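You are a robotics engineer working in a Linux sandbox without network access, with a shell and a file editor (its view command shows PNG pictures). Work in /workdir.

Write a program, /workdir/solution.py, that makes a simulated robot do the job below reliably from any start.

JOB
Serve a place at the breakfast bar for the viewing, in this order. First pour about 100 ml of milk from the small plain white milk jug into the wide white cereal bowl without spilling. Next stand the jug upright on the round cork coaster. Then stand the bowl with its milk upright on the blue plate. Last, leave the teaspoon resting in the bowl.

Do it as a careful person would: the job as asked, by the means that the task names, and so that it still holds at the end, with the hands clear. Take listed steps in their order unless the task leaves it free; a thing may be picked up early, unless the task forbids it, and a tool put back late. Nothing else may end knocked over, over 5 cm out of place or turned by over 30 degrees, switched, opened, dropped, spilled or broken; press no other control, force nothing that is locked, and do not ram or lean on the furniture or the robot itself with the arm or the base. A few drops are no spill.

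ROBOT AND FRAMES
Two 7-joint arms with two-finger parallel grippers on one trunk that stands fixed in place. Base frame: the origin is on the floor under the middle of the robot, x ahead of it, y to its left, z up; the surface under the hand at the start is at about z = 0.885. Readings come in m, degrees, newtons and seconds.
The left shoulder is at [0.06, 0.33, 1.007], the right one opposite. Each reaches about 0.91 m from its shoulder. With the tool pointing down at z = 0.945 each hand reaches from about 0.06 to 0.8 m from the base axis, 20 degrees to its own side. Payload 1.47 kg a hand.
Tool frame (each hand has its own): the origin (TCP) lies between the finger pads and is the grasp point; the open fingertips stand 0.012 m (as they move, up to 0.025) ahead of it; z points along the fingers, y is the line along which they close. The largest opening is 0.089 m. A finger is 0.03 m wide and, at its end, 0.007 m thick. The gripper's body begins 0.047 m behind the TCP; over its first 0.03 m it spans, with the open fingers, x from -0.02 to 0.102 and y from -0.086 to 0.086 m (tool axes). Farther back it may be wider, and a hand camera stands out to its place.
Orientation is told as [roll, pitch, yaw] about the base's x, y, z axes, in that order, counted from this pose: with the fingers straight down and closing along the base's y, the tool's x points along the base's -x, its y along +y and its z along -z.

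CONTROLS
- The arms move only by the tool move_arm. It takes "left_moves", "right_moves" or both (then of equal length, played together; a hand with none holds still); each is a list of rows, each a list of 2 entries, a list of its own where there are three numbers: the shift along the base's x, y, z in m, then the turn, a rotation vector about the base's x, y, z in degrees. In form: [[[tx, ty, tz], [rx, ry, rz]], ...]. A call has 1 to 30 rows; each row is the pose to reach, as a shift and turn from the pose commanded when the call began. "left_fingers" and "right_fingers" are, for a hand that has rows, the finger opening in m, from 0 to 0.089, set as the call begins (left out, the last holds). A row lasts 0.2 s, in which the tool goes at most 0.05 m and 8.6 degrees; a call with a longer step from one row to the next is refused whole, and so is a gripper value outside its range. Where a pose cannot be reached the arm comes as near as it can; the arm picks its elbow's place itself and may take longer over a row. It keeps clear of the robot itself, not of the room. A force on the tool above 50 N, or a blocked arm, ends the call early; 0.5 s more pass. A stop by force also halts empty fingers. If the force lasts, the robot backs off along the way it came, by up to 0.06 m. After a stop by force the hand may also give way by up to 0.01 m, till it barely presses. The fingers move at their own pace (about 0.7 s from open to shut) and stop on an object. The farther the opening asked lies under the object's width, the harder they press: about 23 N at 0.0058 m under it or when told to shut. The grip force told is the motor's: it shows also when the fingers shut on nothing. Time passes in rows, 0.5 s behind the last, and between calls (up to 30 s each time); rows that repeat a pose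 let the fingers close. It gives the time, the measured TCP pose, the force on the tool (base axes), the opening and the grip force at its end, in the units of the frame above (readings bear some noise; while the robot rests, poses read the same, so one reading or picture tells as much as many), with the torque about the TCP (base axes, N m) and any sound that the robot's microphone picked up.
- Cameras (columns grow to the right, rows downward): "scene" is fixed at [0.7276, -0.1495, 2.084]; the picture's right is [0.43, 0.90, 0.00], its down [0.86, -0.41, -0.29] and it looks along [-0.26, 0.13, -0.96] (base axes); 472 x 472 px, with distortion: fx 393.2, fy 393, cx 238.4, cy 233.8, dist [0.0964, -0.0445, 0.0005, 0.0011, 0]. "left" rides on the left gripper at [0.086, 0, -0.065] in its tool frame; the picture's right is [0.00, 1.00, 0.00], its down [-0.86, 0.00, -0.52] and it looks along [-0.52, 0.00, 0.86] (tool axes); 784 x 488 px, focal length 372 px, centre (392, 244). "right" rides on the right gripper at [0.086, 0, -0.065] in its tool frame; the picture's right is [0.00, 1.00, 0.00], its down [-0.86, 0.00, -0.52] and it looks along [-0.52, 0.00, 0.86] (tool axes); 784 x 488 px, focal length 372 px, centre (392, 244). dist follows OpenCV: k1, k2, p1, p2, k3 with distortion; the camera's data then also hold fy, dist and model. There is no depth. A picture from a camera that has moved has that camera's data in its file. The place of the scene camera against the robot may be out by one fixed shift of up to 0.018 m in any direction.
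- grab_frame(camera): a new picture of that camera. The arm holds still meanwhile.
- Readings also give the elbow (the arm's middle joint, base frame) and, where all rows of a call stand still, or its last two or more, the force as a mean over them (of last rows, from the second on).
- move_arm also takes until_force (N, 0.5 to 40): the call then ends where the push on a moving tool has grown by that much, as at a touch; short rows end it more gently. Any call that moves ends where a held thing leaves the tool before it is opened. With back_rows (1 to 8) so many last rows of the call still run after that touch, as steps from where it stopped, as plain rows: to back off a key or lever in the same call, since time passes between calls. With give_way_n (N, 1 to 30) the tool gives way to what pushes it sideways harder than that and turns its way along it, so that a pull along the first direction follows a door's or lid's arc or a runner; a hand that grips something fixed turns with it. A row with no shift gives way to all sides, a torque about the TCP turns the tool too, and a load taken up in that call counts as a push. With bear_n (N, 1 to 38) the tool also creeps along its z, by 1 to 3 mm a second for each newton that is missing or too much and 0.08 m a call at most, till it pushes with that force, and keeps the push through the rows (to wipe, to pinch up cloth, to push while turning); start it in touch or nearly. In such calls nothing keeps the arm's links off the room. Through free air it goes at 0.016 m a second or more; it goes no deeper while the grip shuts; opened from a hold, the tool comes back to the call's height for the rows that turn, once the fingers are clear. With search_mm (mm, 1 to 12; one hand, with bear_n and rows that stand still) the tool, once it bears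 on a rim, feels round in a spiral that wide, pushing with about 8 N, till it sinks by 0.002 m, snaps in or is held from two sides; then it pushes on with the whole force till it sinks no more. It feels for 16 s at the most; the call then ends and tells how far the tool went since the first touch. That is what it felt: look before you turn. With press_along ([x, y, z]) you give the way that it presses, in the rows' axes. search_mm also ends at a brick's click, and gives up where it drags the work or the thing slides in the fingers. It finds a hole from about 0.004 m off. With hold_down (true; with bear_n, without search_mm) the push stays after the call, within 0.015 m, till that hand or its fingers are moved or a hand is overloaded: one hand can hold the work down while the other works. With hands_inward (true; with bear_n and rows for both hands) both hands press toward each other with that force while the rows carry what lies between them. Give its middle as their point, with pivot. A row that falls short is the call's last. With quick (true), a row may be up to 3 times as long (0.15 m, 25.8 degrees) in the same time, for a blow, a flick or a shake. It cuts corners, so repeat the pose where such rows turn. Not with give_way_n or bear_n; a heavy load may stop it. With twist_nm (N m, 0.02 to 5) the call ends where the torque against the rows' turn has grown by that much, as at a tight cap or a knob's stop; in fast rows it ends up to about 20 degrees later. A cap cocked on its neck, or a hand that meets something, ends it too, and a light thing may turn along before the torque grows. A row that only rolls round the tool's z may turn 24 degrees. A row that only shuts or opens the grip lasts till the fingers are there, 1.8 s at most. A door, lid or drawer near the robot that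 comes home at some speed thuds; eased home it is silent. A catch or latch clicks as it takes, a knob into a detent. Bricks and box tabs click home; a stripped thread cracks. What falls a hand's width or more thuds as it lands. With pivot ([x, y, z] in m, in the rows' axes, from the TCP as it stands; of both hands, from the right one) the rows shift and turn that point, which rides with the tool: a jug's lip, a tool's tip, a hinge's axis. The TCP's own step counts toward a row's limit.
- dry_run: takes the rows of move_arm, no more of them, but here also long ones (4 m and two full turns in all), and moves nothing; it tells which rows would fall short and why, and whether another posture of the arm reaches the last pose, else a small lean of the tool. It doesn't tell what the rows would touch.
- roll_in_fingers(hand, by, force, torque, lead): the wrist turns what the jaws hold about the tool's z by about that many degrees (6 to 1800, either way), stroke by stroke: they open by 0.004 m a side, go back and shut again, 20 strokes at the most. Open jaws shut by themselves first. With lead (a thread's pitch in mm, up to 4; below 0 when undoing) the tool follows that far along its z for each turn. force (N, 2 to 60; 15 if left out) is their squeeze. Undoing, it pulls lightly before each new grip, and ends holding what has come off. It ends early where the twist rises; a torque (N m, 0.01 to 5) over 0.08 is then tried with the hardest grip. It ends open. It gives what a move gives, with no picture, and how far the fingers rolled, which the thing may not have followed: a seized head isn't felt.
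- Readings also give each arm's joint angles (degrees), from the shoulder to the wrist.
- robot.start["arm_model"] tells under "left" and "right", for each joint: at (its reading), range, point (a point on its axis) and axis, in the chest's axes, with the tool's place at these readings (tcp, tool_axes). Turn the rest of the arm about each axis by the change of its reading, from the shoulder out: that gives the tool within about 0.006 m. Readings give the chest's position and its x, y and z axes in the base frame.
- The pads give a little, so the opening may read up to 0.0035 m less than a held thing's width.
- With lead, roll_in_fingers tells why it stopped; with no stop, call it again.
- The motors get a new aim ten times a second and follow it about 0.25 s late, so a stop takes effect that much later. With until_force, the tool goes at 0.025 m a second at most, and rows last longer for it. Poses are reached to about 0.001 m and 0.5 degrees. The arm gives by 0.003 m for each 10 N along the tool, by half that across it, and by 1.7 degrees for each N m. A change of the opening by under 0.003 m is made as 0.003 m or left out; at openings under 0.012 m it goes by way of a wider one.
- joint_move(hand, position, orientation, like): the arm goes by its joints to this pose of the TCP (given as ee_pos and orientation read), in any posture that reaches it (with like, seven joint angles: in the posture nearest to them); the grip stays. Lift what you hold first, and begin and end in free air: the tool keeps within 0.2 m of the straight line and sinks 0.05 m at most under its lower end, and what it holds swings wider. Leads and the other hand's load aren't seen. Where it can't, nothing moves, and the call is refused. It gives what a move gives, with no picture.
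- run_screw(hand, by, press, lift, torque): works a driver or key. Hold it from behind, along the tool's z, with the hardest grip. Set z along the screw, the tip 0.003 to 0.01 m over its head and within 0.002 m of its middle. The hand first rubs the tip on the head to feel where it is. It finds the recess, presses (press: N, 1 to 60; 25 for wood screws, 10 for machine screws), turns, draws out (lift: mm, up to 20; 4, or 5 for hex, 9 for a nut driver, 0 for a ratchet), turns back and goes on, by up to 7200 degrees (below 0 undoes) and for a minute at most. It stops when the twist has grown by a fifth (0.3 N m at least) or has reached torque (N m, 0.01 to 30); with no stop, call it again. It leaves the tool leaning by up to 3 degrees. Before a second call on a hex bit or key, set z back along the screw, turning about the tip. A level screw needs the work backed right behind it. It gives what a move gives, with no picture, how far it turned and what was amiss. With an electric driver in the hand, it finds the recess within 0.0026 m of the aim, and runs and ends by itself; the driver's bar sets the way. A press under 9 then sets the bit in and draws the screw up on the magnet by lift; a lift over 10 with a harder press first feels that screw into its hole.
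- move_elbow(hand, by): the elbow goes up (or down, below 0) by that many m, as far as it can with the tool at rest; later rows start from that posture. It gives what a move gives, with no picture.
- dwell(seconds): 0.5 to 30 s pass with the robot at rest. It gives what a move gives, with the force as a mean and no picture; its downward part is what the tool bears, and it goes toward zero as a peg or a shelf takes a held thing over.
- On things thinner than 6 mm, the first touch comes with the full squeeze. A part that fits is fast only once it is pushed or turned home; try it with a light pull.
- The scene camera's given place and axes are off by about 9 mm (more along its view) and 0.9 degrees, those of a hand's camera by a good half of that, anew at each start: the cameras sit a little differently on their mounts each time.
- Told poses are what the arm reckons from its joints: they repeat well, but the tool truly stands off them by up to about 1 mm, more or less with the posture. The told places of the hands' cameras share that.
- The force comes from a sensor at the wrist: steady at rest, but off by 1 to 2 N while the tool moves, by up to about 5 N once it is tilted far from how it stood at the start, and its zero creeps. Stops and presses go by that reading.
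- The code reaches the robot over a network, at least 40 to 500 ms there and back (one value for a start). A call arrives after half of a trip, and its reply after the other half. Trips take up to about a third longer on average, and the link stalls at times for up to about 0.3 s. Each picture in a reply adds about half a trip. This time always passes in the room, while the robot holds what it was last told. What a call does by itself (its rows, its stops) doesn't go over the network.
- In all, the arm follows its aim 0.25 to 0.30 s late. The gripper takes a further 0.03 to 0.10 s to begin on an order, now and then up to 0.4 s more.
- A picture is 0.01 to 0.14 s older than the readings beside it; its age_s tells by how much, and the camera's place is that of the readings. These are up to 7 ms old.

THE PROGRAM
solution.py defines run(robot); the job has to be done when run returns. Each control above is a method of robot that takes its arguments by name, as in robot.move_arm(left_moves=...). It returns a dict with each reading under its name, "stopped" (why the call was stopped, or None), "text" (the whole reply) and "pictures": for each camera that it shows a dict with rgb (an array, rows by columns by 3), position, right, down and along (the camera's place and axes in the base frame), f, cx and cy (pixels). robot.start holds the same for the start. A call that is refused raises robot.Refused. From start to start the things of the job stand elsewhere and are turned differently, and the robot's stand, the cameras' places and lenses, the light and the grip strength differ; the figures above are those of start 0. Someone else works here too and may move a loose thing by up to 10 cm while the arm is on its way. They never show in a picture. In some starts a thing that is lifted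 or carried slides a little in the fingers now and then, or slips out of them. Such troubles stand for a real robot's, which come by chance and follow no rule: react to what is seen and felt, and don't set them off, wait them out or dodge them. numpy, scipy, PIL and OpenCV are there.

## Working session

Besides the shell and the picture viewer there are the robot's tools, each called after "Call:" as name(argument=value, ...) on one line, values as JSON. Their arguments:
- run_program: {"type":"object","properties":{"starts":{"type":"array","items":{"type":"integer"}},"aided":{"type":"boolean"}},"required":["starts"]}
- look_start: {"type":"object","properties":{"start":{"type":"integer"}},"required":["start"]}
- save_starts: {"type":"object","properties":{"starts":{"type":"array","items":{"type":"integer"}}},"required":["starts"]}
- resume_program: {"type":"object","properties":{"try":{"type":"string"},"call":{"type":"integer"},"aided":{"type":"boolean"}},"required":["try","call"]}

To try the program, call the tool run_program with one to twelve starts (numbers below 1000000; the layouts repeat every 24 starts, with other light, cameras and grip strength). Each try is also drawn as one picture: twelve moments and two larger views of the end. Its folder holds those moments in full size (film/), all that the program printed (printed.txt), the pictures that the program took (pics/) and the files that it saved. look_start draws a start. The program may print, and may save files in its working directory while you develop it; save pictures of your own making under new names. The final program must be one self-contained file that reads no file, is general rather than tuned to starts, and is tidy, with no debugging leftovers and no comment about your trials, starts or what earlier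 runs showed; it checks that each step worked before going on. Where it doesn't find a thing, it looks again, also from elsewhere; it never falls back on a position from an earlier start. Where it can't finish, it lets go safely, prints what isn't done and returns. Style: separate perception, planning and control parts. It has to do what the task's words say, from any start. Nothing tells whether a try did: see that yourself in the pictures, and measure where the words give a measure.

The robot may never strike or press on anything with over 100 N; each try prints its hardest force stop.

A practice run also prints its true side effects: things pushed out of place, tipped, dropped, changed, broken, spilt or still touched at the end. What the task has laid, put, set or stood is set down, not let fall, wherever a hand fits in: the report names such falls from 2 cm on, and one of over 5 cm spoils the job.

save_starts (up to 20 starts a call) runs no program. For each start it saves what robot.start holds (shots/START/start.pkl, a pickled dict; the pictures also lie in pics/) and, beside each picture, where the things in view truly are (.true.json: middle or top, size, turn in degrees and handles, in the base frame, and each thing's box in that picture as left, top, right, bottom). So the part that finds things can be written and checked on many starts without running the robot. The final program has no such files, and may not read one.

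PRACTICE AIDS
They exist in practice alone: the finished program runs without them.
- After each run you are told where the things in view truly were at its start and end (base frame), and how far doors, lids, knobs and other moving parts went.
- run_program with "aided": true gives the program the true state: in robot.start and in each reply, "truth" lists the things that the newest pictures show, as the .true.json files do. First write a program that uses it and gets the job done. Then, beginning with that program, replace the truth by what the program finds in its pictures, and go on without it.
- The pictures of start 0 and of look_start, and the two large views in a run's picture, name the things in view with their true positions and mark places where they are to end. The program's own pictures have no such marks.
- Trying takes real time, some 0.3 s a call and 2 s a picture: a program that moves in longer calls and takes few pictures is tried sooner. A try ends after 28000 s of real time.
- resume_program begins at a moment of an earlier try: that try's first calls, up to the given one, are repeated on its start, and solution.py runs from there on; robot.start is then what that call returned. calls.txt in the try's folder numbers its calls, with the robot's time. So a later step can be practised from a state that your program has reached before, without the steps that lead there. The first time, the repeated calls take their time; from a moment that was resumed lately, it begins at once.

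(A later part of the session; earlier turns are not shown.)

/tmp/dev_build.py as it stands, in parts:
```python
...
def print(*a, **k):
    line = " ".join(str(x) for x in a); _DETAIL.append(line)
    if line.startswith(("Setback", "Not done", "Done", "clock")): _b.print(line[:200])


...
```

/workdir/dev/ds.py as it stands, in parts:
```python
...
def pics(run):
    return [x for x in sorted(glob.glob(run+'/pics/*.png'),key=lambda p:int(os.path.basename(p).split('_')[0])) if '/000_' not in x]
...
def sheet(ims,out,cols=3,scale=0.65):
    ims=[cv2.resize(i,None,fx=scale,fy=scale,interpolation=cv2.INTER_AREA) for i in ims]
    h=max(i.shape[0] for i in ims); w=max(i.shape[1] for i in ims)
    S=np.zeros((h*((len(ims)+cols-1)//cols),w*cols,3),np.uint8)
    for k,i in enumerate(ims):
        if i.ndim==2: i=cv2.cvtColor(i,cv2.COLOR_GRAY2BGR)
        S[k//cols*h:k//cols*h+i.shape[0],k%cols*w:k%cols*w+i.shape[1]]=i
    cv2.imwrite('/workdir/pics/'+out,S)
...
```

Call:
run_program(starts=[224,225,226,227,228,229,230,231,232,233,234,235])

```text
start 224: the program ran to its end; ended at 319 s after 165 calls; force stops 0; side effects: none; picture: runs/057_start224/film.png
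truly, at the start (base frame, m): milk jug middle [0.746, 0.066, 0.935], turned 141.0 degrees; cereal bowl middle [0.469, -0.216, 0.919], turned -123.0 degrees; coaster middle [0.745, -0.103, 0.888], turned -25.0 degrees; side plate middle [0.35, 0.065, 0.903], turned -90.0 degrees; teaspoon middle [0.225, 0.471, 0.892], turned 104.0 degrees; dinner plate middle [0.35, 0.065, 0.899], turned -90.0 degrees; round place mat middle [0.35, 0.065, 0.886], turned -90.0 degrees
truly, at the end (base frame, m): milk jug middle [0.739, -0.089, 0.941], turned 94.0 degrees; cereal bowl middle [0.351, 0.068, 0.932], turned -76.0 degrees; coaster middle [0.745, -0.103, 0.888], turned -25.0 degrees; side plate middle [0.35, 0.065, 0.903], turned -90.0 degrees; teaspoon middle [0.342, 0.101, 0.946], turned -74.0 degrees
Done, with about 100 ml of milk in the bowl

start 225: the program ran to its end; ended at 286 s after 145 calls; force stops 0; side effects: none; picture: runs/057_start225/film.png
truly, at the start (base frame, m): milk jug middle [0.742, 0.047, 0.935], turned -180.0 degrees; cereal bowl middle [0.364, -0.442, 0.919], turned -31.0 degrees; coaster middle [0.857, -0.149, 0.888], turned -82.0 degrees; side plate middle [0.35, -0.035, 0.903], turned -90.0 degrees; teaspoon middle [0.387, 0.292, 0.892], turned 158.0 degrees; dinner plate middle [0.35, -0.035, 0.899], turned -90.0 degrees; round place mat middle [0.35, -0.035, 0.886], turned -90.0 degrees; teacup middle [0.595, 0.2, 0.92], turned -110.0 degrees
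truly, at the end (base frame, m): milk jug middle [0.84, -0.139, 0.941], turned 149.0 degrees; cereal bowl middle [0.353, -0.034, 0.932], turned 29.0 degrees; coaster middle [0.857, -0.149, 0.888], turned -82.0 degrees; side plate middle [0.35, -0.035, 0.903], turned -90.0 degrees; teaspoon middle [0.357, -0.004, 0.946], turned -96.0 degrees
Done, with about 98 ml of milk in the bowl

start 226: the program ran to its end; ended at 331 s after 161 calls; force stops 0; side effects: none; picture: runs/057_start226/film.png
truly, at the start (base frame, m): milk jug middle [0.848, -0.151, 0.935], turned -66.0 degrees; cereal bowl middle [0.336, -0.338, 0.919], turned 130.0 degrees; coaster middle [0.791, 0.001, 0.888], turned -92.0 degrees; side plate middle [0.4, 0.065, 0.903], turned -90.0 degrees; teaspoon middle [0.427, 0.317, 0.892], turned -107.0 degrees; dinner plate middle [0.4, 0.065, 0.899], turned -90.0 degrees; round place mat middle [0.4, 0.065, 0.886], turned -90.0 degrees
truly, at the end (base frame, m): milk jug middle [0.777, -0.011, 0.941], turned -127.0 degrees; cereal bowl middle [0.401, 0.065, 0.932], turned -155.0 degrees; coaster middle [0.788, 0.002, 0.888], turned -90.0 degrees; side plate middle [0.4, 0.065, 0.903], turned -90.0 degrees; teaspoon middle [0.404, 0.098, 0.946], turned -97.0 degrees
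Done, with about 98 ml of milk in the bowl

start 227: the program ran to its end; ended at 340 s after 180 calls; force stops 0; side effects: none; picture: runs/057_start227/film.png
truly, at the start (base frame, m): milk jug middle [0.819, -0.227, 0.935], turned 11.0 degrees; cereal bowl middle [0.304, -0.471, 0.919], turned -113.0 degrees; coaster middle [0.657, -0.291, 0.888], turned -115.0 degrees; side plate middle [0.35, -0.135, 0.903], turned -90.0 degrees; teaspoon middle [0.307, 0.294, 0.892], turned 108.0 degrees; dinner plate middle [0.35, -0.135, 0.899], turned -90.0 degrees; round place mat middle [0.35, -0.135, 0.886], turned -90.0 degrees; teacup middle [0.595, 0.1, 0.92], turned -110.0 degrees
truly, at the end (base frame, m): milk jug middle [0.666, -0.279, 0.941], turned 45.0 degrees; cereal bowl middle [0.35, -0.138, 0.932], turned -57.0 degrees; coaster middle [0.657, -0.291, 0.888], turned -115.0 degrees; side plate middle [0.35, -0.135, 0.903], turned -90.0 degrees; teaspoon middle [0.348, -0.106, 0.946], turned -84.0 degrees
truly, parts that move: tap lever turns from 0 (shut) to 50 (open) degrees: 0 at the start, 0 to 0 on the way, 0 at the end
Done, with about 102 ml of milk in the bowl

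start 228: the program ran to its end; ended at 302 s after 157 calls; force stops 0; side effects: none; picture: runs/057_start228/film.png
truly, at the start (base frame, m): milk jug middle [0.708, -0.124, 0.935], turned -116.0 degrees; cereal bowl middle [0.374, -0.151, 0.919], turned 52.0 degrees; coaster middle [0.782, -0.435, 0.888], turned -139.0 degrees; side plate middle [0.576, 0.081, 0.903], turned -135.0 degrees; teaspoon middle [0.731, 0.365, 0.892], turned -27.0 degrees; dinner plate middle [0.576, 0.081, 0.899], turned -135.0 degrees; round place mat middle [0.576, 0.081, 0.886], turned -135.0 degrees
truly, at the end (base frame, m): milk jug middle [0.763, -0.437, 0.941], turned -157.0 degrees; cereal bowl middle [0.578, 0.081, 0.932], turned 81.0 degrees; coaster middle [0.782, -0.435, 0.888], turned -139.0 degrees; side plate middle [0.576, 0.081, 0.903], turned -135.0 degrees; teaspoon middle [0.595, 0.109, 0.946], turned -119.0 degrees
Done, with about 98 ml of milk in the bowl

start 229: the program ran to its end; ended at 307 s after 164 calls; force stops 0; side effects: none; picture: runs/057_start229/film.png
truly, at the start (base frame, m): milk jug middle [0.759, 0.05, 0.935], turned 161.0 degrees; cereal bowl middle [0.505, -0.202, 0.919], turned -145.0 degrees; coaster middle [0.848, -0.086, 0.888], turned -89.0 degrees; side plate middle [0.4, 0.115, 0.903], turned -90.0 degrees; teaspoon middle [0.332, 0.421, 0.892], turned -176.0 degrees; dinner plate middle [0.4, 0.115, 0.899], turned -90.0 degrees; round place mat middle [0.4, 0.115, 0.886], turned -90.0 degrees
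truly, at the end (base frame, m): milk jug middle [0.834, -0.08, 0.941], turned 152.0 degrees; cereal bowl middle [0.402, 0.116, 0.932], turned -100.0 degrees; coaster middle [0.848, -0.086, 0.888], turned -89.0 degrees; side plate middle [0.4, 0.115, 0.903], turned -90.0 degrees; teaspoon middle [0.395, 0.148, 0.946], turned -77.0 degrees
Done, with about 100 ml of milk in the bowl

start 230: the program ran to its end; ended at 630 s after 292 calls; force stops 0; side effects: none; picture: runs/057_start230/film.png
truly, at the start (base frame, m): milk jug middle [0.828, 0.071, 0.935], turned -179.0 degrees; cereal bowl middle [0.647, -0.409, 0.919], turned -103.0 degrees; coaster middle [0.764, -0.068, 0.888], turned -19.0 degrees; side plate middle [0.45, 0.015, 0.903], turned -90.0 degrees; teaspoon middle [0.362, 0.427, 0.892], turned 133.0 degrees; round place mat middle [0.45, 0.705, 0.887], turned -90.0 degrees; teacup middle [0.695, 0.46, 0.92], turned 110.0 degrees; tap lever middle [0.74, 0.595, 0.966], turned to 0.0 degrees (shut 0.0, open 50.0); washing-up liquid pump middle [0.688, 0.78, 1.043], slid to -0.0 (shut 0.0, open 0.013); dinner plate middle [0.45, 0.015, 0.899], turned -90.0 degrees; round place mat middle [0.45, 0.015, 0.886], turned -90.0 degrees; washing-up liquid bottle middle [0.675, 0.78, 0.946], turned -90.0 degrees
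truly, at the end (base frame, m): milk jug middle [0.746, -0.064, 0.941], turned 150.0 degrees; cereal bowl middle [0.446, 0.014, 0.932], turned -43.0 degrees; coaster middle [0.764, -0.068, 0.888], turned -19.0 degrees; side plate middle [0.45, 0.015, 0.903], turned -90.0 degrees; teaspoon middle [0.443, 0.046, 0.946], turned -88.0 degrees
truly, parts that move: tap lever turns from 0 (shut) to 50 (open) degrees: 0 at the start, 0 to 0 on the way, 0 at the end; washing-up liquid pump slides from 0 (shut) to 13 (open) mm: -0 at the start, -0 to -0 on the way, -0 at the end
Setback: stopped in row 1 (left hand): the held thing left the tool; the commanded pose is now the measured one
Setback: stopped in row 13 (left hand): the held thing left the tool; the commanded pose is now the measured one
Setback: stopped in row 8 (left hand): the held thing left the tool; the commanded pose is now the measured one
Setback: stopped in row 14 (left hand): the held thing left the tool; the commanded pose is now the measured one
Done, with about 94 ml of milk in the bowl

start 231: the program ran to its end; ended at 298 s after 169 calls; force stops 0; side effects: none; picture: runs/057_start231/film.png
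truly, at the start (base frame, m): milk jug middle [0.604, 0.252, 0.935], turned 17.0 degrees; cereal bowl middle [0.383, -0.05, 0.919], turned 173.0 degrees; coaster middle [0.831, -0.007, 0.888], turned -39.0 degrees; side plate middle [0.35, 0.365, 0.903], turned -90.0 degrees; teaspoon middle [0.413, 0.776, 0.892], turned -9.0 degrees; dinner plate middle [0.35, 0.365, 0.899], turned -90.0 degrees; round place mat middle [0.35, 0.365, 0.886], turned -90.0 degrees
truly, at the end (base frame, m): milk jug middle [0.836, 0.01, 0.941], turned 62.0 degrees; cereal bowl middle [0.351, 0.364, 0.932], turned -141.0 degrees; coaster middle [0.831, -0.007, 0.888], turned -39.0 degrees; side plate middle [0.35, 0.365, 0.903], turned -90.0 degrees; teaspoon middle [0.356, 0.394, 0.945], turned -99.0 degrees
Done, with about 100 ml of milk in the bowl

start 232: the program ran to its end; ended at 419 s after 198 calls; force stops 0; side effects: none; picture: runs/057_start232/film.png
truly, at the start (base frame, m): milk jug middle [0.806, 0.098, 0.935], turned -7.0 degrees; cereal bowl middle [0.385, -0.23, 0.919], turned 65.0 degrees; coaster middle [0.797, -0.139, 0.888], turned -139.0 degrees; side plate middle [0.45, 0.115, 0.903], turned -90.0 degrees; teaspoon middle [0.441, 0.41, 0.892], turned 27.0 degrees; round place mat middle [0.45, 0.805, 0.887], turned -90.0 degrees; tap lever middle [0.74, 0.694, 0.966], turned to 0.0 degrees (shut 0.0, open 50.0); washing-up liquid pump middle [0.688, 0.88, 1.043], slid to -0.0 (shut 0.0, open 0.013); teacup middle [0.695, 0.56, 0.92], turned 110.0 degrees; washing-up liquid bottle middle [0.675, 0.88, 0.946], turned -90.0 degrees; teapot lid middle [0.81, 0.453, 0.992], turned -90.0 degrees
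truly, at the end (base frame, m): milk jug middle [0.802, -0.154, 0.941], turned -61.0 degrees; cereal bowl middle [0.45, 0.114, 0.932], turned 80.0 degrees; coaster middle [0.797, -0.139, 0.888], turned -139.0 degrees; side plate middle [0.45, 0.115, 0.903], turned -90.0 degrees; teaspoon middle [0.456, 0.146, 0.946], turned -101.0 degrees
truly, parts that move: tap lever turns from 0 (shut) to 50 (open) degrees: 0 at the start, 0 to 0 on the way, 0 at the end; washing-up liquid pump slides from 0 (shut) to 13 (open) mm: -0 at the start, -0 to -0 on the way, -0 at the end
Done, with about 98 ml of milk in the bowl

start 233: the program ran to its end; ended at 331 s after 184 calls; force stops 0; side effects: none; picture: runs/057_start233/film.png
truly, at the start (base frame, m): milk jug middle [0.764, 0.198, 0.935], turned 153.0 degrees; cereal bowl middle [0.289, -0.095, 0.919], turned -101.0 degrees; coaster middle [0.853, -0.045, 0.888], turned -56.0 degrees; side plate middle [0.35, 0.165, 0.903], turned -90.0 degrees; teaspoon middle [0.302, 0.398, 0.892], turned 179.0 degrees; dinner plate middle [0.35, 0.165, 0.899], turned -90.0 degrees; round place mat middle [0.35, 0.165, 0.886], turned -90.0 degrees; teacup middle [0.595, 0.4, 0.92], turned -110.0 degrees
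truly, at the end (base frame, m): milk jug middle [0.837, -0.039, 0.941], turned 151.0 degrees; cereal bowl middle [0.35, 0.164, 0.932], turned -86.0 degrees; coaster middle [0.853, -0.045, 0.888], turned -56.0 degrees; side plate middle [0.35, 0.165, 0.903], turned -90.0 degrees; teaspoon middle [0.34, 0.196, 0.946], turned -78.0 degrees
truly, parts that move: tap lever turns from 0 (shut) to 50 (open) degrees: 0 at the start, 0 to 0 on the way, 0 at the end
Done, with about 98 ml of milk in the bowl

start 234: the program ran to its end; ended at 348 s after 179 calls; force stops 0; side effects: none; picture: runs/057_start234/film.png
truly, at the start (base frame, m): milk jug middle [0.851, -0.003, 0.935], turned 175.0 degrees; cereal bowl middle [0.543, -0.333, 0.919], turned -123.0 degrees; coaster middle [0.719, -0.135, 0.888], turned -82.0 degrees; side plate middle [0.45, 0.065, 0.903], turned -90.0 degrees; teaspoon middle [0.333, 0.464, 0.892], turned 70.0 degrees; round place mat middle [0.45, 0.755, 0.887], turned -90.0 degrees; teacup middle [0.695, 0.51, 0.92], turned 110.0 degrees; tap lever middle [0.74, 0.644, 0.966], turned to 0.0 degrees (shut 0.0, open 50.0); washing-up liquid pump middle [0.688, 0.83, 1.043], slid to -0.0 (shut 0.0, open 0.013)
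truly, at the end (base frame, m): milk jug middle [0.703, -0.14, 0.941], turned 174.0 degrees; cereal bowl middle [0.451, 0.065, 0.932], turned -87.0 degrees; coaster middle [0.719, -0.135, 0.888], turned -82.0 degrees; side plate middle [0.45, 0.065, 0.903], turned -90.0 degrees; teaspoon middle [0.444, 0.096, 0.946], turned -74.0 degrees
truly, parts that move: tap lever turns from 0 (shut) to 50 (open) degrees: 0 at the start, 0 to 0 on the way, 0 at the end; washing-up liquid pump slides from 0 (shut) to 13 (open) mm: -0 at the start, -0 to -0 on the way, -0 at the end
Done, with about 98 ml of milk in the bowl

start 235: the program ran to its end; ended at 367 s after 204 calls; force stops 0; side effects: none; picture: runs/057_start235/film.png
truly, at the start (base frame, m): milk jug middle [0.842, -0.15, 0.935], turned -106.0 degrees; cereal bowl middle [0.263, -0.453, 0.919], turned -178.0 degrees; coaster middle [0.712, -0.377, 0.888], turned -14.0 degrees; side plate middle [0.35, -0.035, 0.903], turned -90.0 degrees; teaspoon middle [0.329, 0.418, 0.892], turned -37.0 degrees; teacup middle [0.595, 0.41, 0.92], turned 110.0 degrees; round place mat middle [0.35, 0.655, 0.887], turned -90.0 degrees; tap lever middle [0.64, 0.545, 0.966], turned to 0.0 degrees (shut 0.0, open 50.0); teacup middle [0.595, 0.2, 0.92], turned -110.0 degrees; teapot lid middle [0.71, 0.303, 0.992], turned -90.0 degrees; washing-up liquid pump middle [0.588, 0.73, 1.043], slid to -0.0 (shut 0.0, open 0.013); tea tray middle [0.66, 0.305, 0.893], turned -90.0 degrees; teapot middle [0.71, 0.305, 0.936], turned -90.0 degrees
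truly, at the end (base frame, m): milk jug middle [0.695, -0.379, 0.941], turned -172.0 degrees; cereal bowl middle [0.35, -0.036, 0.932], turned -88.0 degrees; coaster middle [0.712, -0.377, 0.888], turned -14.0 degrees; side plate middle [0.35, -0.035, 0.903], turned -90.0 degrees; teaspoon middle [0.349, -0.003, 0.946], turned -91.0 degrees
truly, parts that move: tap lever turns from 0 (shut) to 50 (open) degrees: 0 at the start, 0 to 0 on the way, 0 at the end; washing-up liquid pump slides from 0 (shut) to 13 (open) mm: -0 at the start, -0 to -0 on the way, -0 at the end
Setback: stopped in row 7 (left hand): the held thing left the tool; the commanded pose is now the measured one
Setback: stopped in row 8 (left hand): the held thing left the tool; the commanded pose is now the measured one
Done, with about 92 ml of milk in the bowl
```

View /workdir/runs/057_start230/film.png

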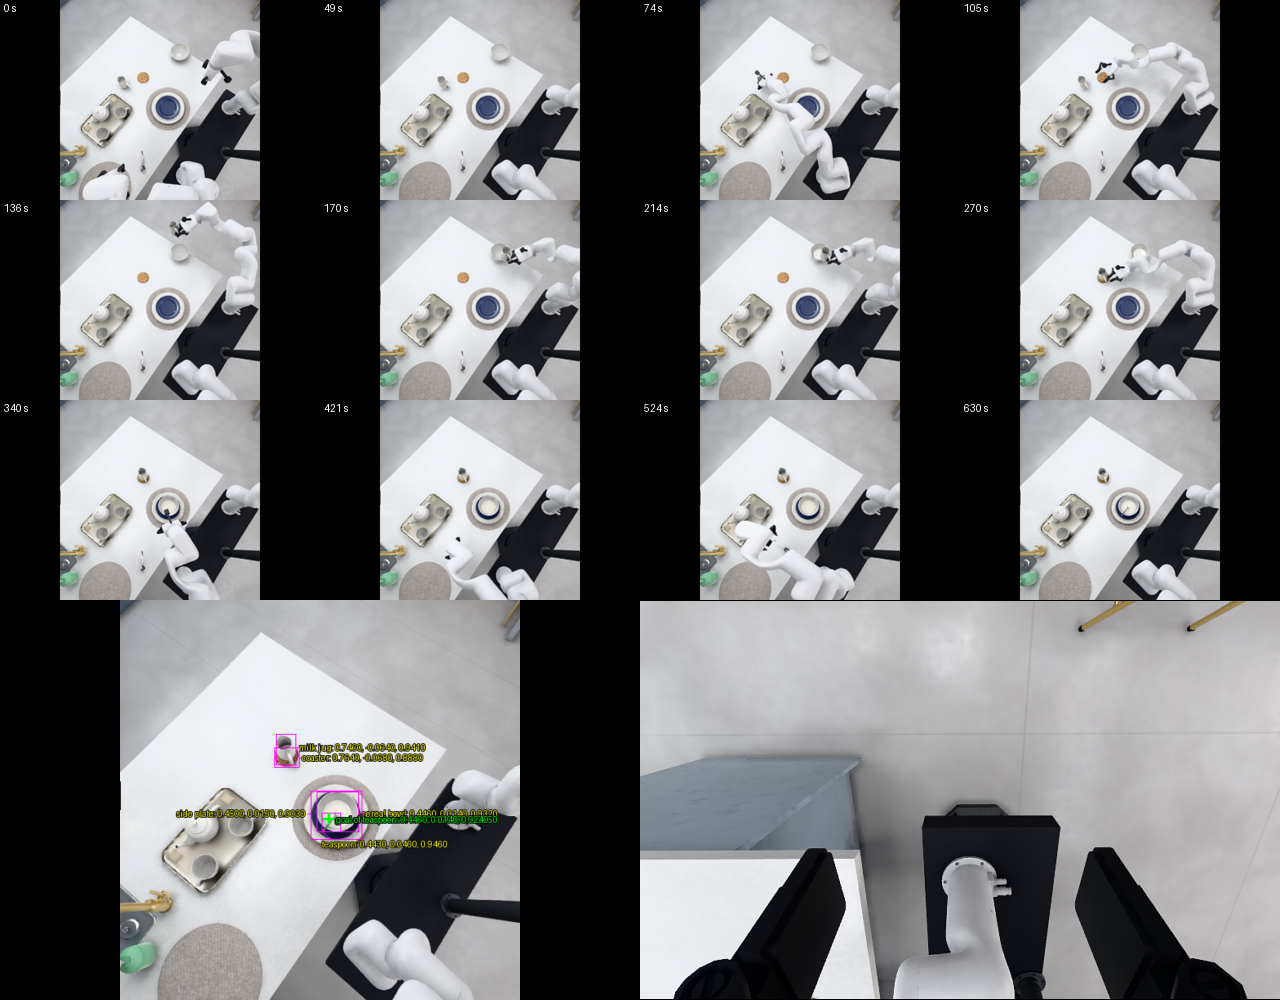

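```bash
cd /workdir/dev; mkdir -p old10; cp p?_*.py w_dev.py old10/; cp ../solution.py old10/solution_final.py; cd ../runs; for s in 230 235; do echo == $s; grep -n -i -B2 -A1 "left the tool" 057_start$s/calls.txt | cut -c1-220 | head -40; done; ls 057_start230; head -5 057_start230/calls.txt | cut -c1-250
```

```text
== 230
== 235
calls.txt
film
film.png
pics
printed.txt
solution.py
1 4.0 s joint_move
2 7.7 s joint_move
3 8.1 s grab_frame
4 11.7 s joint_move
5 12.0 s grab_frame
```

```bash
cd /workdir/dev; export OMP_NUM_THREADS=1; sed -n '165,292p' ../runs/057_start230/calls.txt | awk '{printf "%s:%s:%s ", $1,$2,substr($4,1,5)}' | cut -c1-2500; echo; cat > t_mos.py <<'E'
from ds import *
run=sys.argv[1]; a,b=int(sys.argv[2]),int(sys.argv[3]); P=pics('/workdir/runs/'+run); print(len(P))
ims=[]
for f in P[a:b] if b else P[a:]:
    im=cv2.imread(f); cv2.putText(im,os.path.basename(f),(5,40),0,1.3,(0,0,255),3); ims.append(im)
sheet(ims,'r.png',6,0.3)
E
python3 t_mos.py 057_start230 -36 0
```

```text
165:365.4:move_ 166:365.7:grab_ 167:367.4:move_ 168:369.8:move_ 169:371.3:move_ 170:372.0:dry_r 171:372.9:move_ 172:374.3:dwell 173:376.6:move_ 174:378.6:move_ 175:381.0:move_ 176:382.5:move_ 177:384.2:move_ 178:386.4:joint 179:386.9:grab_ 180:390.7:joint 181:391.1:dry_r 182:396.1:move_ 183:398.6:move_ 184:399.0:dry_r 185:405.4:move_ 186:406.9:move_ 187:409.1:move_ 188:410.4:move_ 189:411.9:move_ 190:414.0:move_ 191:416.4:move_ 192:418.5:move_ 193:421.0:move_ 194:422.5:move_ 195:422.9:dry_r 196:424.6:move_ 197:426.7:joint 198:427.1:grab_ 199:431.7:joint 200:432.1:dry_r 201:437.9:move_ 202:440.4:move_ 203:440.7:dry_r 204:447.2:move_ 205:448.8:move_ 206:450.9:move_ 207:452.3:move_ 208:453.8:move_ 209:455.9:move_ 210:457.5:move_ 211:458.2:dry_r 212:461.5:move_ 213:463.0:dwell 214:465.3:move_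 215:467.2:move_ 216:469.8:move_ 217:471.4:move_ 218:473.1:move_ 219:475.0:joint 220:475.4:grab_ 221:479.4:joint 222:479.7:dry_r 223:484.7:move_ 224:487.0:move_ 225:487.4:dry_r 226:493.9:move_ 227:495.4:move_ 228:497.5:move_ 229:498.9:move_ 230:500.4:move_ 231:502.5:move_ 232:504.0:move_ 233:504.6:dry_r 234:507.0:move_ 235:508.5:dwell 236:510.6:move_ 237:512.6:move_ 238:514.9:move_ 239:516.4:move_ 240:518.1:move_ 241:520.1:joint 242:520.4:grab_ 243:524.2:joint 244:524.6:dry_r 245:529.6:move_ 246:531.9:move_ 247:532.3:dry_r 248:538.7:move_ 249:540.3:move_ 250:542.4:move_ 251:543.7:move_ 252:545.3:move_ 253:547.4:move_ 254:548.9:move_ 255:549.6:dry_r 256:553.1:move_ 257:554.5:dwell 258:556.8:move_ 259:558.8:move_ 260:561.3:move_ 261:562.9:move_ 262:564.5:move_ 263:566.9:joint 264:567.3:grab_ 265:571.0:joint 266:571.4:dry_r 267:576.4:move_ 268:578.7:move_ 269:579.1:dry_r 270:585.5:move_ 271:587.0:move_ 272:589.1:move_ 273:590.5:move_ 274:592.0:move_ 275:594.1:move_ 276:595.7:move_ 277:596.4:dry_r 278:599.6:move_ 279:600.4:dry_r 280:605.2:move_ 281:605.6:grab_ 282:606.2:dry_r 283:608.9:move_ 284:611.1:move_ 285:613.2:move_ 286:615.1:move_ 287:617.5:move_ 288:619.0:move_ 289:620.5:move_ 290:624.3:joint 291:624.7:grab_ 292:629.4:joint 

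45
```

View /workdir/pics/r.png

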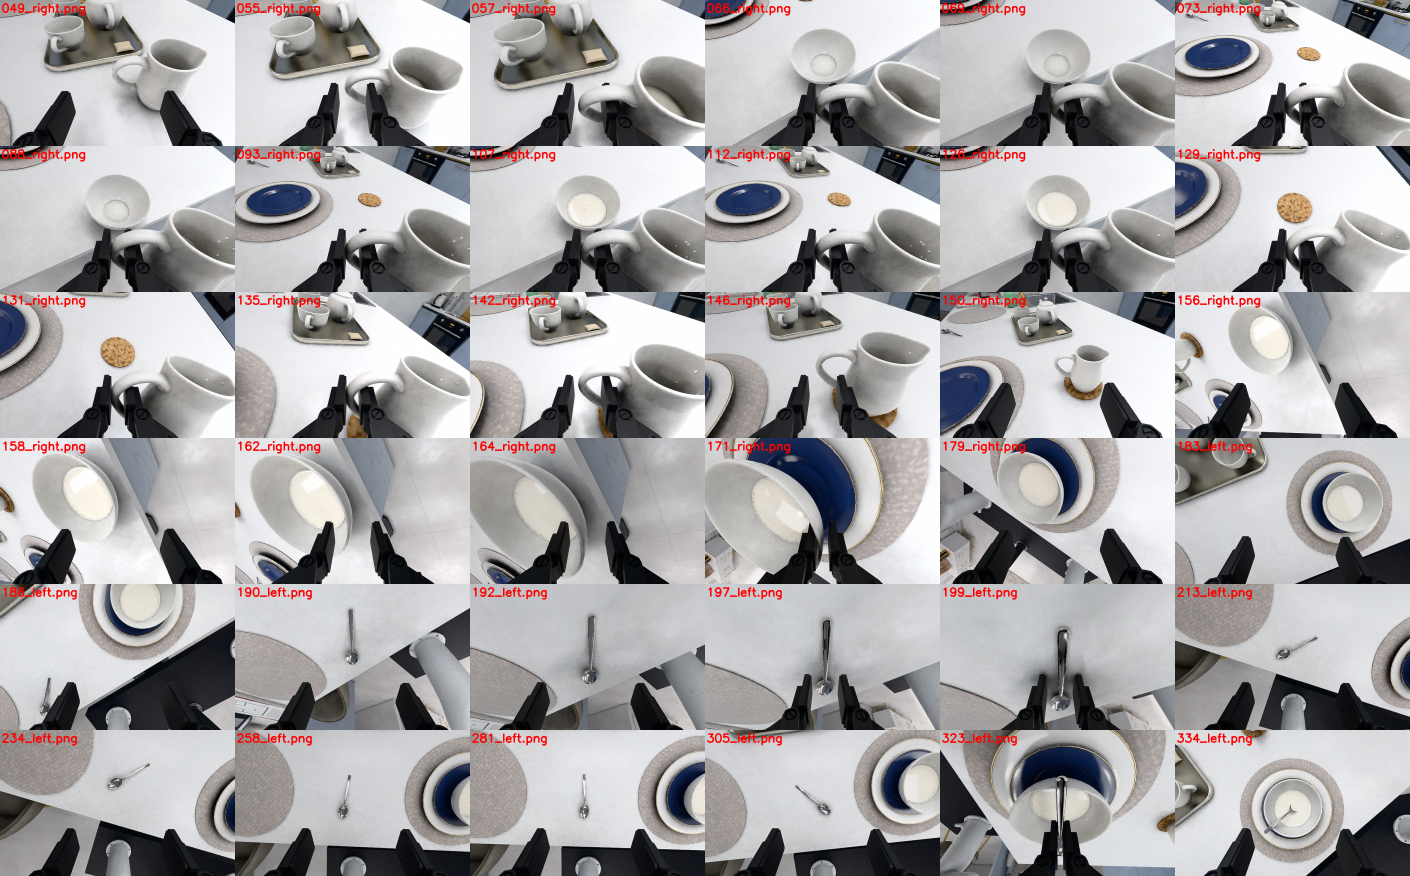

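Call:
run_program(starts=[236,237,238,239,240,241,242,243,244,245,246,247])

```text
start 236: the program ran to its end; ended at 421 s after 227 calls; force stops 0; side effects: none; picture: runs/058_start236/film.png
truly, at the start (base frame, m): milk jug middle [0.858, 0.072, 0.935], turned 40.0 degrees; cereal bowl middle [0.481, -0.354, 0.919], turned 141.0 degrees; coaster middle [0.7, -0.341, 0.888], turned 16.0 degrees; side plate middle [0.45, 0.015, 0.903], turned -90.0 degrees; teaspoon middle [0.514, 0.36, 0.892], turned 161.0 degrees; round place mat middle [0.45, 0.705, 0.887], turned -90.0 degrees; teacup middle [0.695, 0.46, 0.92], turned 110.0 degrees; tap lever middle [0.74, 0.594, 0.966], turned to 0.0 degrees (shut 0.0, open 50.0); washing-up liquid pump middle [0.688, 0.78, 1.043], slid to -0.0 (shut 0.0, open 0.013); dinner plate middle [0.45, 0.015, 0.899], turned -90.0 degrees; round place mat middle [0.45, 0.015, 0.886], turned -90.0 degrees; washing-up liquid bottle middle [0.675, 0.78, 0.946], turned -90.0 degrees; teacup middle [0.695, 0.25, 0.92], turned -110.0 degrees
truly, at the end (base frame, m): milk jug middle [0.712, -0.327, 0.941], turned 63.0 degrees; cereal bowl middle [0.453, 0.014, 0.932], turned -158.0 degrees; coaster middle [0.7, -0.341, 0.888], turned 16.0 degrees; side plate middle [0.45, 0.015, 0.903], turned -90.0 degrees; teaspoon middle [0.463, 0.048, 0.948], turned -89.0 degrees
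truly, parts that move: tap lever turns from 0 (shut) to 50 (open) degrees: 0 at the start, 0 to 0 on the way, 0 at the end; washing-up liquid pump slides from 0 (shut) to 13 (open) mm: -0 at the start, -0 to -0 on the way, -0 at the end
Setback: stopped in row 11 (left hand): the held thing left the tool; the commanded pose is now the measured one
Done, with about 98 ml of milk in the bowl

start 237: the program ran to its end; ended at 302 s after 158 calls; force stops 0; side effects: none; picture: runs/058_start237/film.png
truly, at the start (base frame, m): milk jug middle [0.836, -0.023, 0.935], turned 136.0 degrees; cereal bowl middle [0.289, -0.456, 0.919], turned 178.0 degrees; coaster middle [0.684, -0.325, 0.888], turned -85.0 degrees; side plate middle [0.35, -0.035, 0.903], turned -90.0 degrees; teaspoon middle [0.298, 0.404, 0.892], turned -151.0 degrees; teacup middle [0.595, 0.41, 0.92], turned 110.0 degrees; round place mat middle [0.35, 0.655, 0.887], turned -90.0 degrees; tap lever middle [0.64, 0.545, 0.966], turned to 0.0 degrees (shut 0.0, open 50.0); teacup middle [0.595, 0.2, 0.92], turned -110.0 degrees; teapot lid middle [0.71, 0.303, 0.992], turned -90.0 degrees; washing-up liquid pump middle [0.588, 0.73, 1.043], slid to -0.0 (shut 0.0, open 0.013); tea tray middle [0.66, 0.305, 0.893], turned -90.0 degrees; teapot middle [0.71, 0.305, 0.936], turned -90.0 degrees
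truly, at the end (base frame, m): milk jug middle [0.667, -0.319, 0.941], turned 149.0 degrees; cereal bowl middle [0.352, -0.037, 0.932], turned -91.0 degrees; coaster middle [0.684, -0.325, 0.888], turned -85.0 degrees; side plate middle [0.35, -0.035, 0.903], turned -90.0 degrees; teaspoon middle [0.347, -0.002, 0.947], turned -83.0 degrees
truly, parts that move: tap lever turns from 0 (shut) to 50 (open) degrees: 0 at the start, 0 to 0 on the way, 0 at the end; washing-up liquid pump slides from 0 (shut) to 13 (open) mm: -0 at the start, -0 to -0 on the way, -0 at the end
Done, with about 96 ml of milk in the bowl

start 238: the program ran to its end; ended at 426 s after 205 calls; force stops 0; side effects: none; picture: runs/058_start238/film.png
truly, at the start (base frame, m): milk jug middle [0.821, -0.027, 0.935], turned 65.0 degrees; cereal bowl middle [0.525, -0.397, 0.919], turned -161.0 degrees; coaster middle [0.82, -0.234, 0.888], turned -36.0 degrees; side plate middle [0.5, 0.015, 0.903], turned -90.0 degrees; teaspoon middle [0.585, 0.367, 0.892], turned -83.0 degrees; round place mat middle [0.5, 0.705, 0.887], turned -90.0 degrees; teacup middle [0.745, 0.46, 0.92], turned 110.0 degrees
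truly, at the end (base frame, m): milk jug middle [0.813, -0.219, 0.941], turned 120.0 degrees; cereal bowl middle [0.501, 0.011, 0.932], turned -97.0 degrees; coaster middle [0.82, -0.234, 0.888], turned -36.0 degrees; side plate middle [0.5, 0.015, 0.903], turned -90.0 degrees; teaspoon middle [0.508, 0.042, 0.946], turned -107.0 degrees
truly, parts that move: tap lever turns from 0 (shut) to 50 (open) degrees: 0 at the start, 0 to 0 on the way, 0 at the end
Setback: stopped in row 8 (left hand): the held thing left the tool; the commanded pose is now the measured one
Done, with about 94 ml of milk in the bowl

start 239: the program ran to its end; ended at 307 s after 165 calls; force stops 0; side effects: none; picture: runs/058_start239/film.png
truly, at the start (base frame, m): milk jug middle [0.875, -0.189, 0.935], turned -71.0 degrees; cereal bowl middle [0.291, -0.057, 0.919], turned -46.0 degrees; coaster middle [0.711, -0.427, 0.888], turned 59.0 degrees; side plate middle [0.647, 0.152, 0.903], turned -135.0 degrees; teaspoon middle [0.771, 0.473, 0.892], turned 148.0 degrees; dinner plate middle [0.647, 0.152, 0.899], turned -135.0 degrees; round place mat middle [0.647, 0.152, 0.886], turned -135.0 degrees
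truly, at the end (base frame, m): milk jug middle [0.724, -0.441, 0.941], turned -43.0 degrees; cereal bowl middle [0.648, 0.152, 0.932], turned 15.0 degrees; coaster middle [0.711, -0.427, 0.888], turned 59.0 degrees; side plate middle [0.647, 0.152, 0.903], turned -135.0 degrees; teaspoon middle [0.661, 0.184, 0.946], turned -110.0 degrees
Done, with about 100 ml of milk in the bowl

start 240: the program ran to its end; ended at 359 s after 189 calls; force stops 0; side effects: none; picture: runs/058_start240/film.png
truly, at the start (base frame, m): milk jug middle [0.768, -0.227, 0.935], turned -141.0 degrees; cereal bowl middle [0.538, -0.346, 0.919], turned 100.0 degrees; coaster middle [0.861, 0.002, 0.888], turned -7.0 degrees; side plate middle [0.45, 0.065, 0.903], turned -90.0 degrees; teaspoon middle [0.469, 0.489, 0.892], turned 156.0 degrees; dinner plate middle [0.45, 0.065, 0.899], turned -90.0 degrees; round place mat middle [0.45, 0.065, 0.886], turned -90.0 degrees
truly, at the end (base frame, m): milk jug middle [0.858, -0.014, 0.941], turned -104.0 degrees; cereal bowl middle [0.453, 0.063, 0.932], turned 163.0 degrees; coaster middle [0.861, 0.002, 0.888], turned -7.0 degrees; side plate middle [0.45, 0.065, 0.903], turned -90.0 degrees; teaspoon middle [0.452, 0.089, 0.946], turned -105.0 degrees
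truly, parts that move: tap lever turns from 0 (shut) to 50 (open) degrees: 0 at the start, 0 to 0 on the way, 0 at the end
Setback: stopped in row 12 (left hand): the held thing left the tool; the commanded pose is now the measured one
Setback: stopped in row 17 (left hand): the held thing left the tool; the commanded pose is now the measured one
Done, with about 96 ml of milk in the bowl

start 241: the program ran to its end; ended at 384 s after 181 calls; force stops 0; side effects: none; picture: runs/058_start241/film.png
truly, at the start (base frame, m): milk jug middle [0.828, 0.052, 0.935], turned 163.0 degrees; cereal bowl middle [0.493, -0.233, 0.919], turned -105.0 degrees; coaster middle [0.698, -0.133, 0.888], turned 100.0 degrees; side plate middle [0.35, 0.165, 0.903], turned -90.0 degrees; teaspoon middle [0.209, 0.582, 0.892], turned 75.0 degrees; dinner plate middle [0.35, 0.165, 0.899], turned -90.0 degrees; round place mat middle [0.35, 0.165, 0.886], turned -90.0 degrees; teacup middle [0.595, 0.4, 0.92], turned -110.0 degrees
truly, at the end (base frame, m): milk jug middle [0.701, -0.116, 0.941], turned 70.0 degrees; cereal bowl middle [0.348, 0.166, 0.932], turned -60.0 degrees; coaster middle [0.698, -0.133, 0.888], turned 100.0 degrees; side plate middle [0.35, 0.165, 0.903], turned -90.0 degrees; teaspoon middle [0.338, 0.193, 0.946], turned -84.0 degrees
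truly, parts that move: tap lever turns from 0 (shut) to 50 (open) degrees: 0 at the start, 0 to 0 on the way, 0 at the end
Done, with about 100 ml of milk in the bowl

start 242: the program ran to its end; ended at 286 s after 144 calls; force stops 0; side effects: none; picture: runs/058_start242/film.png
truly, at the start (base frame, m): milk jug middle [0.683, 0.126, 0.935], turned -163.0 degrees; cereal bowl middle [0.568, -0.252, 0.919], turned -43.0 degrees; coaster middle [0.921, -0.199, 0.888], turned -7.0 degrees; side plate middle [0.4, 0.065, 0.903], turned -90.0 degrees; teaspoon middle [0.382, 0.368, 0.892], turned 86.0 degrees; dinner plate middle [0.4, 0.065, 0.899], turned -90.0 degrees; round place mat middle [0.4, 0.065, 0.886], turned -90.0 degrees
truly, at the end (base frame, m): milk jug middle [0.912, -0.186, 0.941], turned 117.0 degrees; cereal bowl middle [0.399, 0.065, 0.932], turned 3.0 degrees; coaster middle [0.921, -0.199, 0.888], turned -7.0 degrees; side plate middle [0.4, 0.065, 0.903], turned -90.0 degrees; teaspoon middle [0.397, 0.098, 0.946], turned -86.0 degrees
truly, parts that move: tap lever turns from 0 (shut) to 50 (open) degrees: 0 at the start, 0 to 0 on the way, 0 at the end
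Done, with about 100 ml of milk in the bowl

start 243: the program ran to its end; ended at 289 s after 146 calls; force stops 0; side effects: none; picture: runs/058_start243/film.png
truly, at the start (base frame, m): milk jug middle [0.838, -0.06, 0.935], turned 72.0 degrees; cereal bowl middle [0.52, -0.26, 0.919], turned 89.0 degrees; coaster middle [0.794, -0.234, 0.888], turned 26.0 degrees; side plate middle [0.45, 0.015, 0.903], turned -90.0 degrees; teaspoon middle [0.317, 0.353, 0.892], turned 80.0 degrees; dinner plate middle [0.45, 0.015, 0.899], turned -90.0 degrees; round place mat middle [0.45, 0.015, 0.886], turned -90.0 degrees
truly, at the end (base frame, m): milk jug middle [0.783, -0.22, 0.941], turned 87.0 degrees; cereal bowl middle [0.451, 0.012, 0.932], turned 133.0 degrees; coaster middle [0.794, -0.234, 0.888], turned 26.0 degrees; side plate middle [0.45, 0.015, 0.903], turned -90.0 degrees; teaspoon middle [0.437, 0.042, 0.946], turned -69.0 degrees
Setback: left hand to [ 0.81 -0.17  0.98]: no way there
Done, with about 92 ml of milk in the bowl

start 244: the program ran to its end; ended at 286 s after 158 calls; force stops 0; side effects: none; picture: runs/058_start244/film.png
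truly, at the start (base frame, m): milk jug middle [0.934, -0.22, 0.935], turned 41.0 degrees; cereal bowl middle [0.327, -0.018, 0.919], turned -178.0 degrees; coaster middle [0.636, -0.266, 0.888], turned -64.0 degrees; side plate middle [0.647, 0.152, 0.903], turned -135.0 degrees; teaspoon middle [0.74, 0.46, 0.892], turned -170.0 degrees
truly, at the end (base frame, m): milk jug middle [0.619, -0.26, 0.941], turned 165.0 degrees; cereal bowl middle [0.647, 0.151, 0.932], turned -119.0 degrees; coaster middle [0.636, -0.266, 0.888], turned -64.0 degrees; side plate middle [0.647, 0.152, 0.903], turned -135.0 degrees; teaspoon middle [0.656, 0.184, 0.947], turned -107.0 degrees
Done, with about 100 ml of milk in the bowl

start 245: the program ran to its end; ended at 423 s after 232 calls; force stops 0; side effects: none; picture: runs/058_start245/film.png
truly, at the start (base frame, m): milk jug middle [0.755, -0.033, 0.935], turned 123.0 degrees; cereal bowl middle [0.43, -0.267, 0.919], turned 140.0 degrees; coaster middle [0.783, -0.204, 0.888], turned 155.0 degrees; side plate middle [0.45, 0.015, 0.903], turned -90.0 degrees; teaspoon middle [0.384, 0.366, 0.892], turned -93.0 degrees; round place mat middle [0.45, 0.705, 0.887], turned -90.0 degrees; tap lever middle [0.74, 0.594, 0.966], turned to 0.0 degrees (shut 0.0, open 50.0); teacup middle [0.695, 0.46, 0.92], turned 110.0 degrees
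truly, at the end (base frame, m): milk jug middle [0.779, -0.187, 0.941], turned 90.0 degrees; cereal bowl middle [0.454, 0.015, 0.932], turned -176.0 degrees; coaster middle [0.783, -0.204, 0.888], turned 155.0 degrees; side plate middle [0.45, 0.016, 0.903], turned -90.0 degrees; teaspoon middle [0.454, 0.049, 0.946], turned -92.0 degrees
truly, parts that move: tap lever turns from 0 (shut) to 50 (open) degrees: 0 at the start, 0 to 0 on the way, 0 at the end
Setback: left hand to [ 0.29 -0.22  1.05]: out of reach
Done, with about 96 ml of milk in the bowl

start 246: the program ran to its end; ended at 321 s after 163 calls; force stops 0; side effects: none; picture: runs/058_start246/film.png
truly, at the start (base frame, m): milk jug middle [0.911, 0.14, 0.935], turned 41.0 degrees; cereal bowl middle [0.404, -0.247, 0.919], turned -65.0 degrees; coaster middle [0.882, -0.043, 0.888], turned -86.0 degrees; side plate middle [0.5, 0.115, 0.903], turned -90.0 degrees; teaspoon middle [0.528, 0.582, 0.892], turned -20.0 degrees; dinner plate middle [0.5, 0.115, 0.899], turned -90.0 degrees; round place mat middle [0.5, 0.115, 0.886], turned -90.0 degrees
truly, at the end (base frame, m): milk jug middle [0.858, -0.031, 0.941], turned 122.0 degrees; cereal bowl middle [0.502, 0.115, 0.932], turned -48.0 degrees; coaster middle [0.882, -0.043, 0.888], turned -86.0 degrees; side plate middle [0.5, 0.115, 0.903], turned -90.0 degrees; teaspoon middle [0.503, 0.147, 0.946], turned -93.0 degrees
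truly, parts that move: tap lever turns from 0 (shut) to 50 (open) degrees: 0 at the start, 0 to 0 on the way, 0 at the end; washing-up liquid pump slides from 0 (shut) to 13 (open) mm: -0 at the start, -0 to -0 on the way, -0 at the end
Setback: left hand to [ 0.72 -0.05  1.05]: out of reach
Done, with about 98 ml of milk in the bowl

start 247: the program ran to its end; ended at 283 s after 156 calls; force stops 0; side effects: none; picture: runs/058_start247/film.png
truly, at the start (base frame, m): milk jug middle [0.877, 0.027, 0.935], turned -84.0 degrees; cereal bowl middle [0.205, 0.004, 0.919], turned 56.0 degrees; coaster middle [0.589, -0.309, 0.888], turned 32.0 degrees; side plate middle [0.576, 0.223, 0.903], turned -135.0 degrees; teaspoon middle [0.785, 0.376, 0.892], turned -5.0 degrees; dinner plate middle [0.576, 0.223, 0.899], turned -135.0 degrees; round place mat middle [0.576, 0.223, 0.886], turned -135.0 degrees
truly, at the end (base frame, m): milk jug middle [0.593, -0.324, 0.941], turned -58.0 degrees; cereal bowl middle [0.577, 0.223, 0.932], turned 131.0 degrees; coaster middle [0.589, -0.309, 0.888], turned 32.0 degrees; side plate middle [0.576, 0.223, 0.903], turned -135.0 degrees; teaspoon middle [0.583, 0.254, 0.946], turned -99.0 degrees
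Done, with about 98 ml of milk in the bowl
```

```bash
cd /workdir/dev; export OMP_NUM_THREADS=1; cat > t_end.py <<'E'
from ds import *
ims=[]
for run in sorted(glob.glob('/workdir/runs/05[78]_*')):
    f=pics(run)[-1]; im=cv2.imread(f)[:440,172:612]; im=im.copy(); cv2.putText(im,run[-3:],(5,40),0,1.3,(0,0,255),3); ims.append(im)
sheet(ims,'r.png',6,0.5)
E
python3 t_end.py; ls ../runs/058_start240/film
```

```text
00_0s.png
01_22s.png
02_51s.png
03_75s.png
04_98s.png
05_119s.png
06_145s.png
07_174s.png
08_207s.png
09_265s.png
10_314s.png
11_359s.png
```

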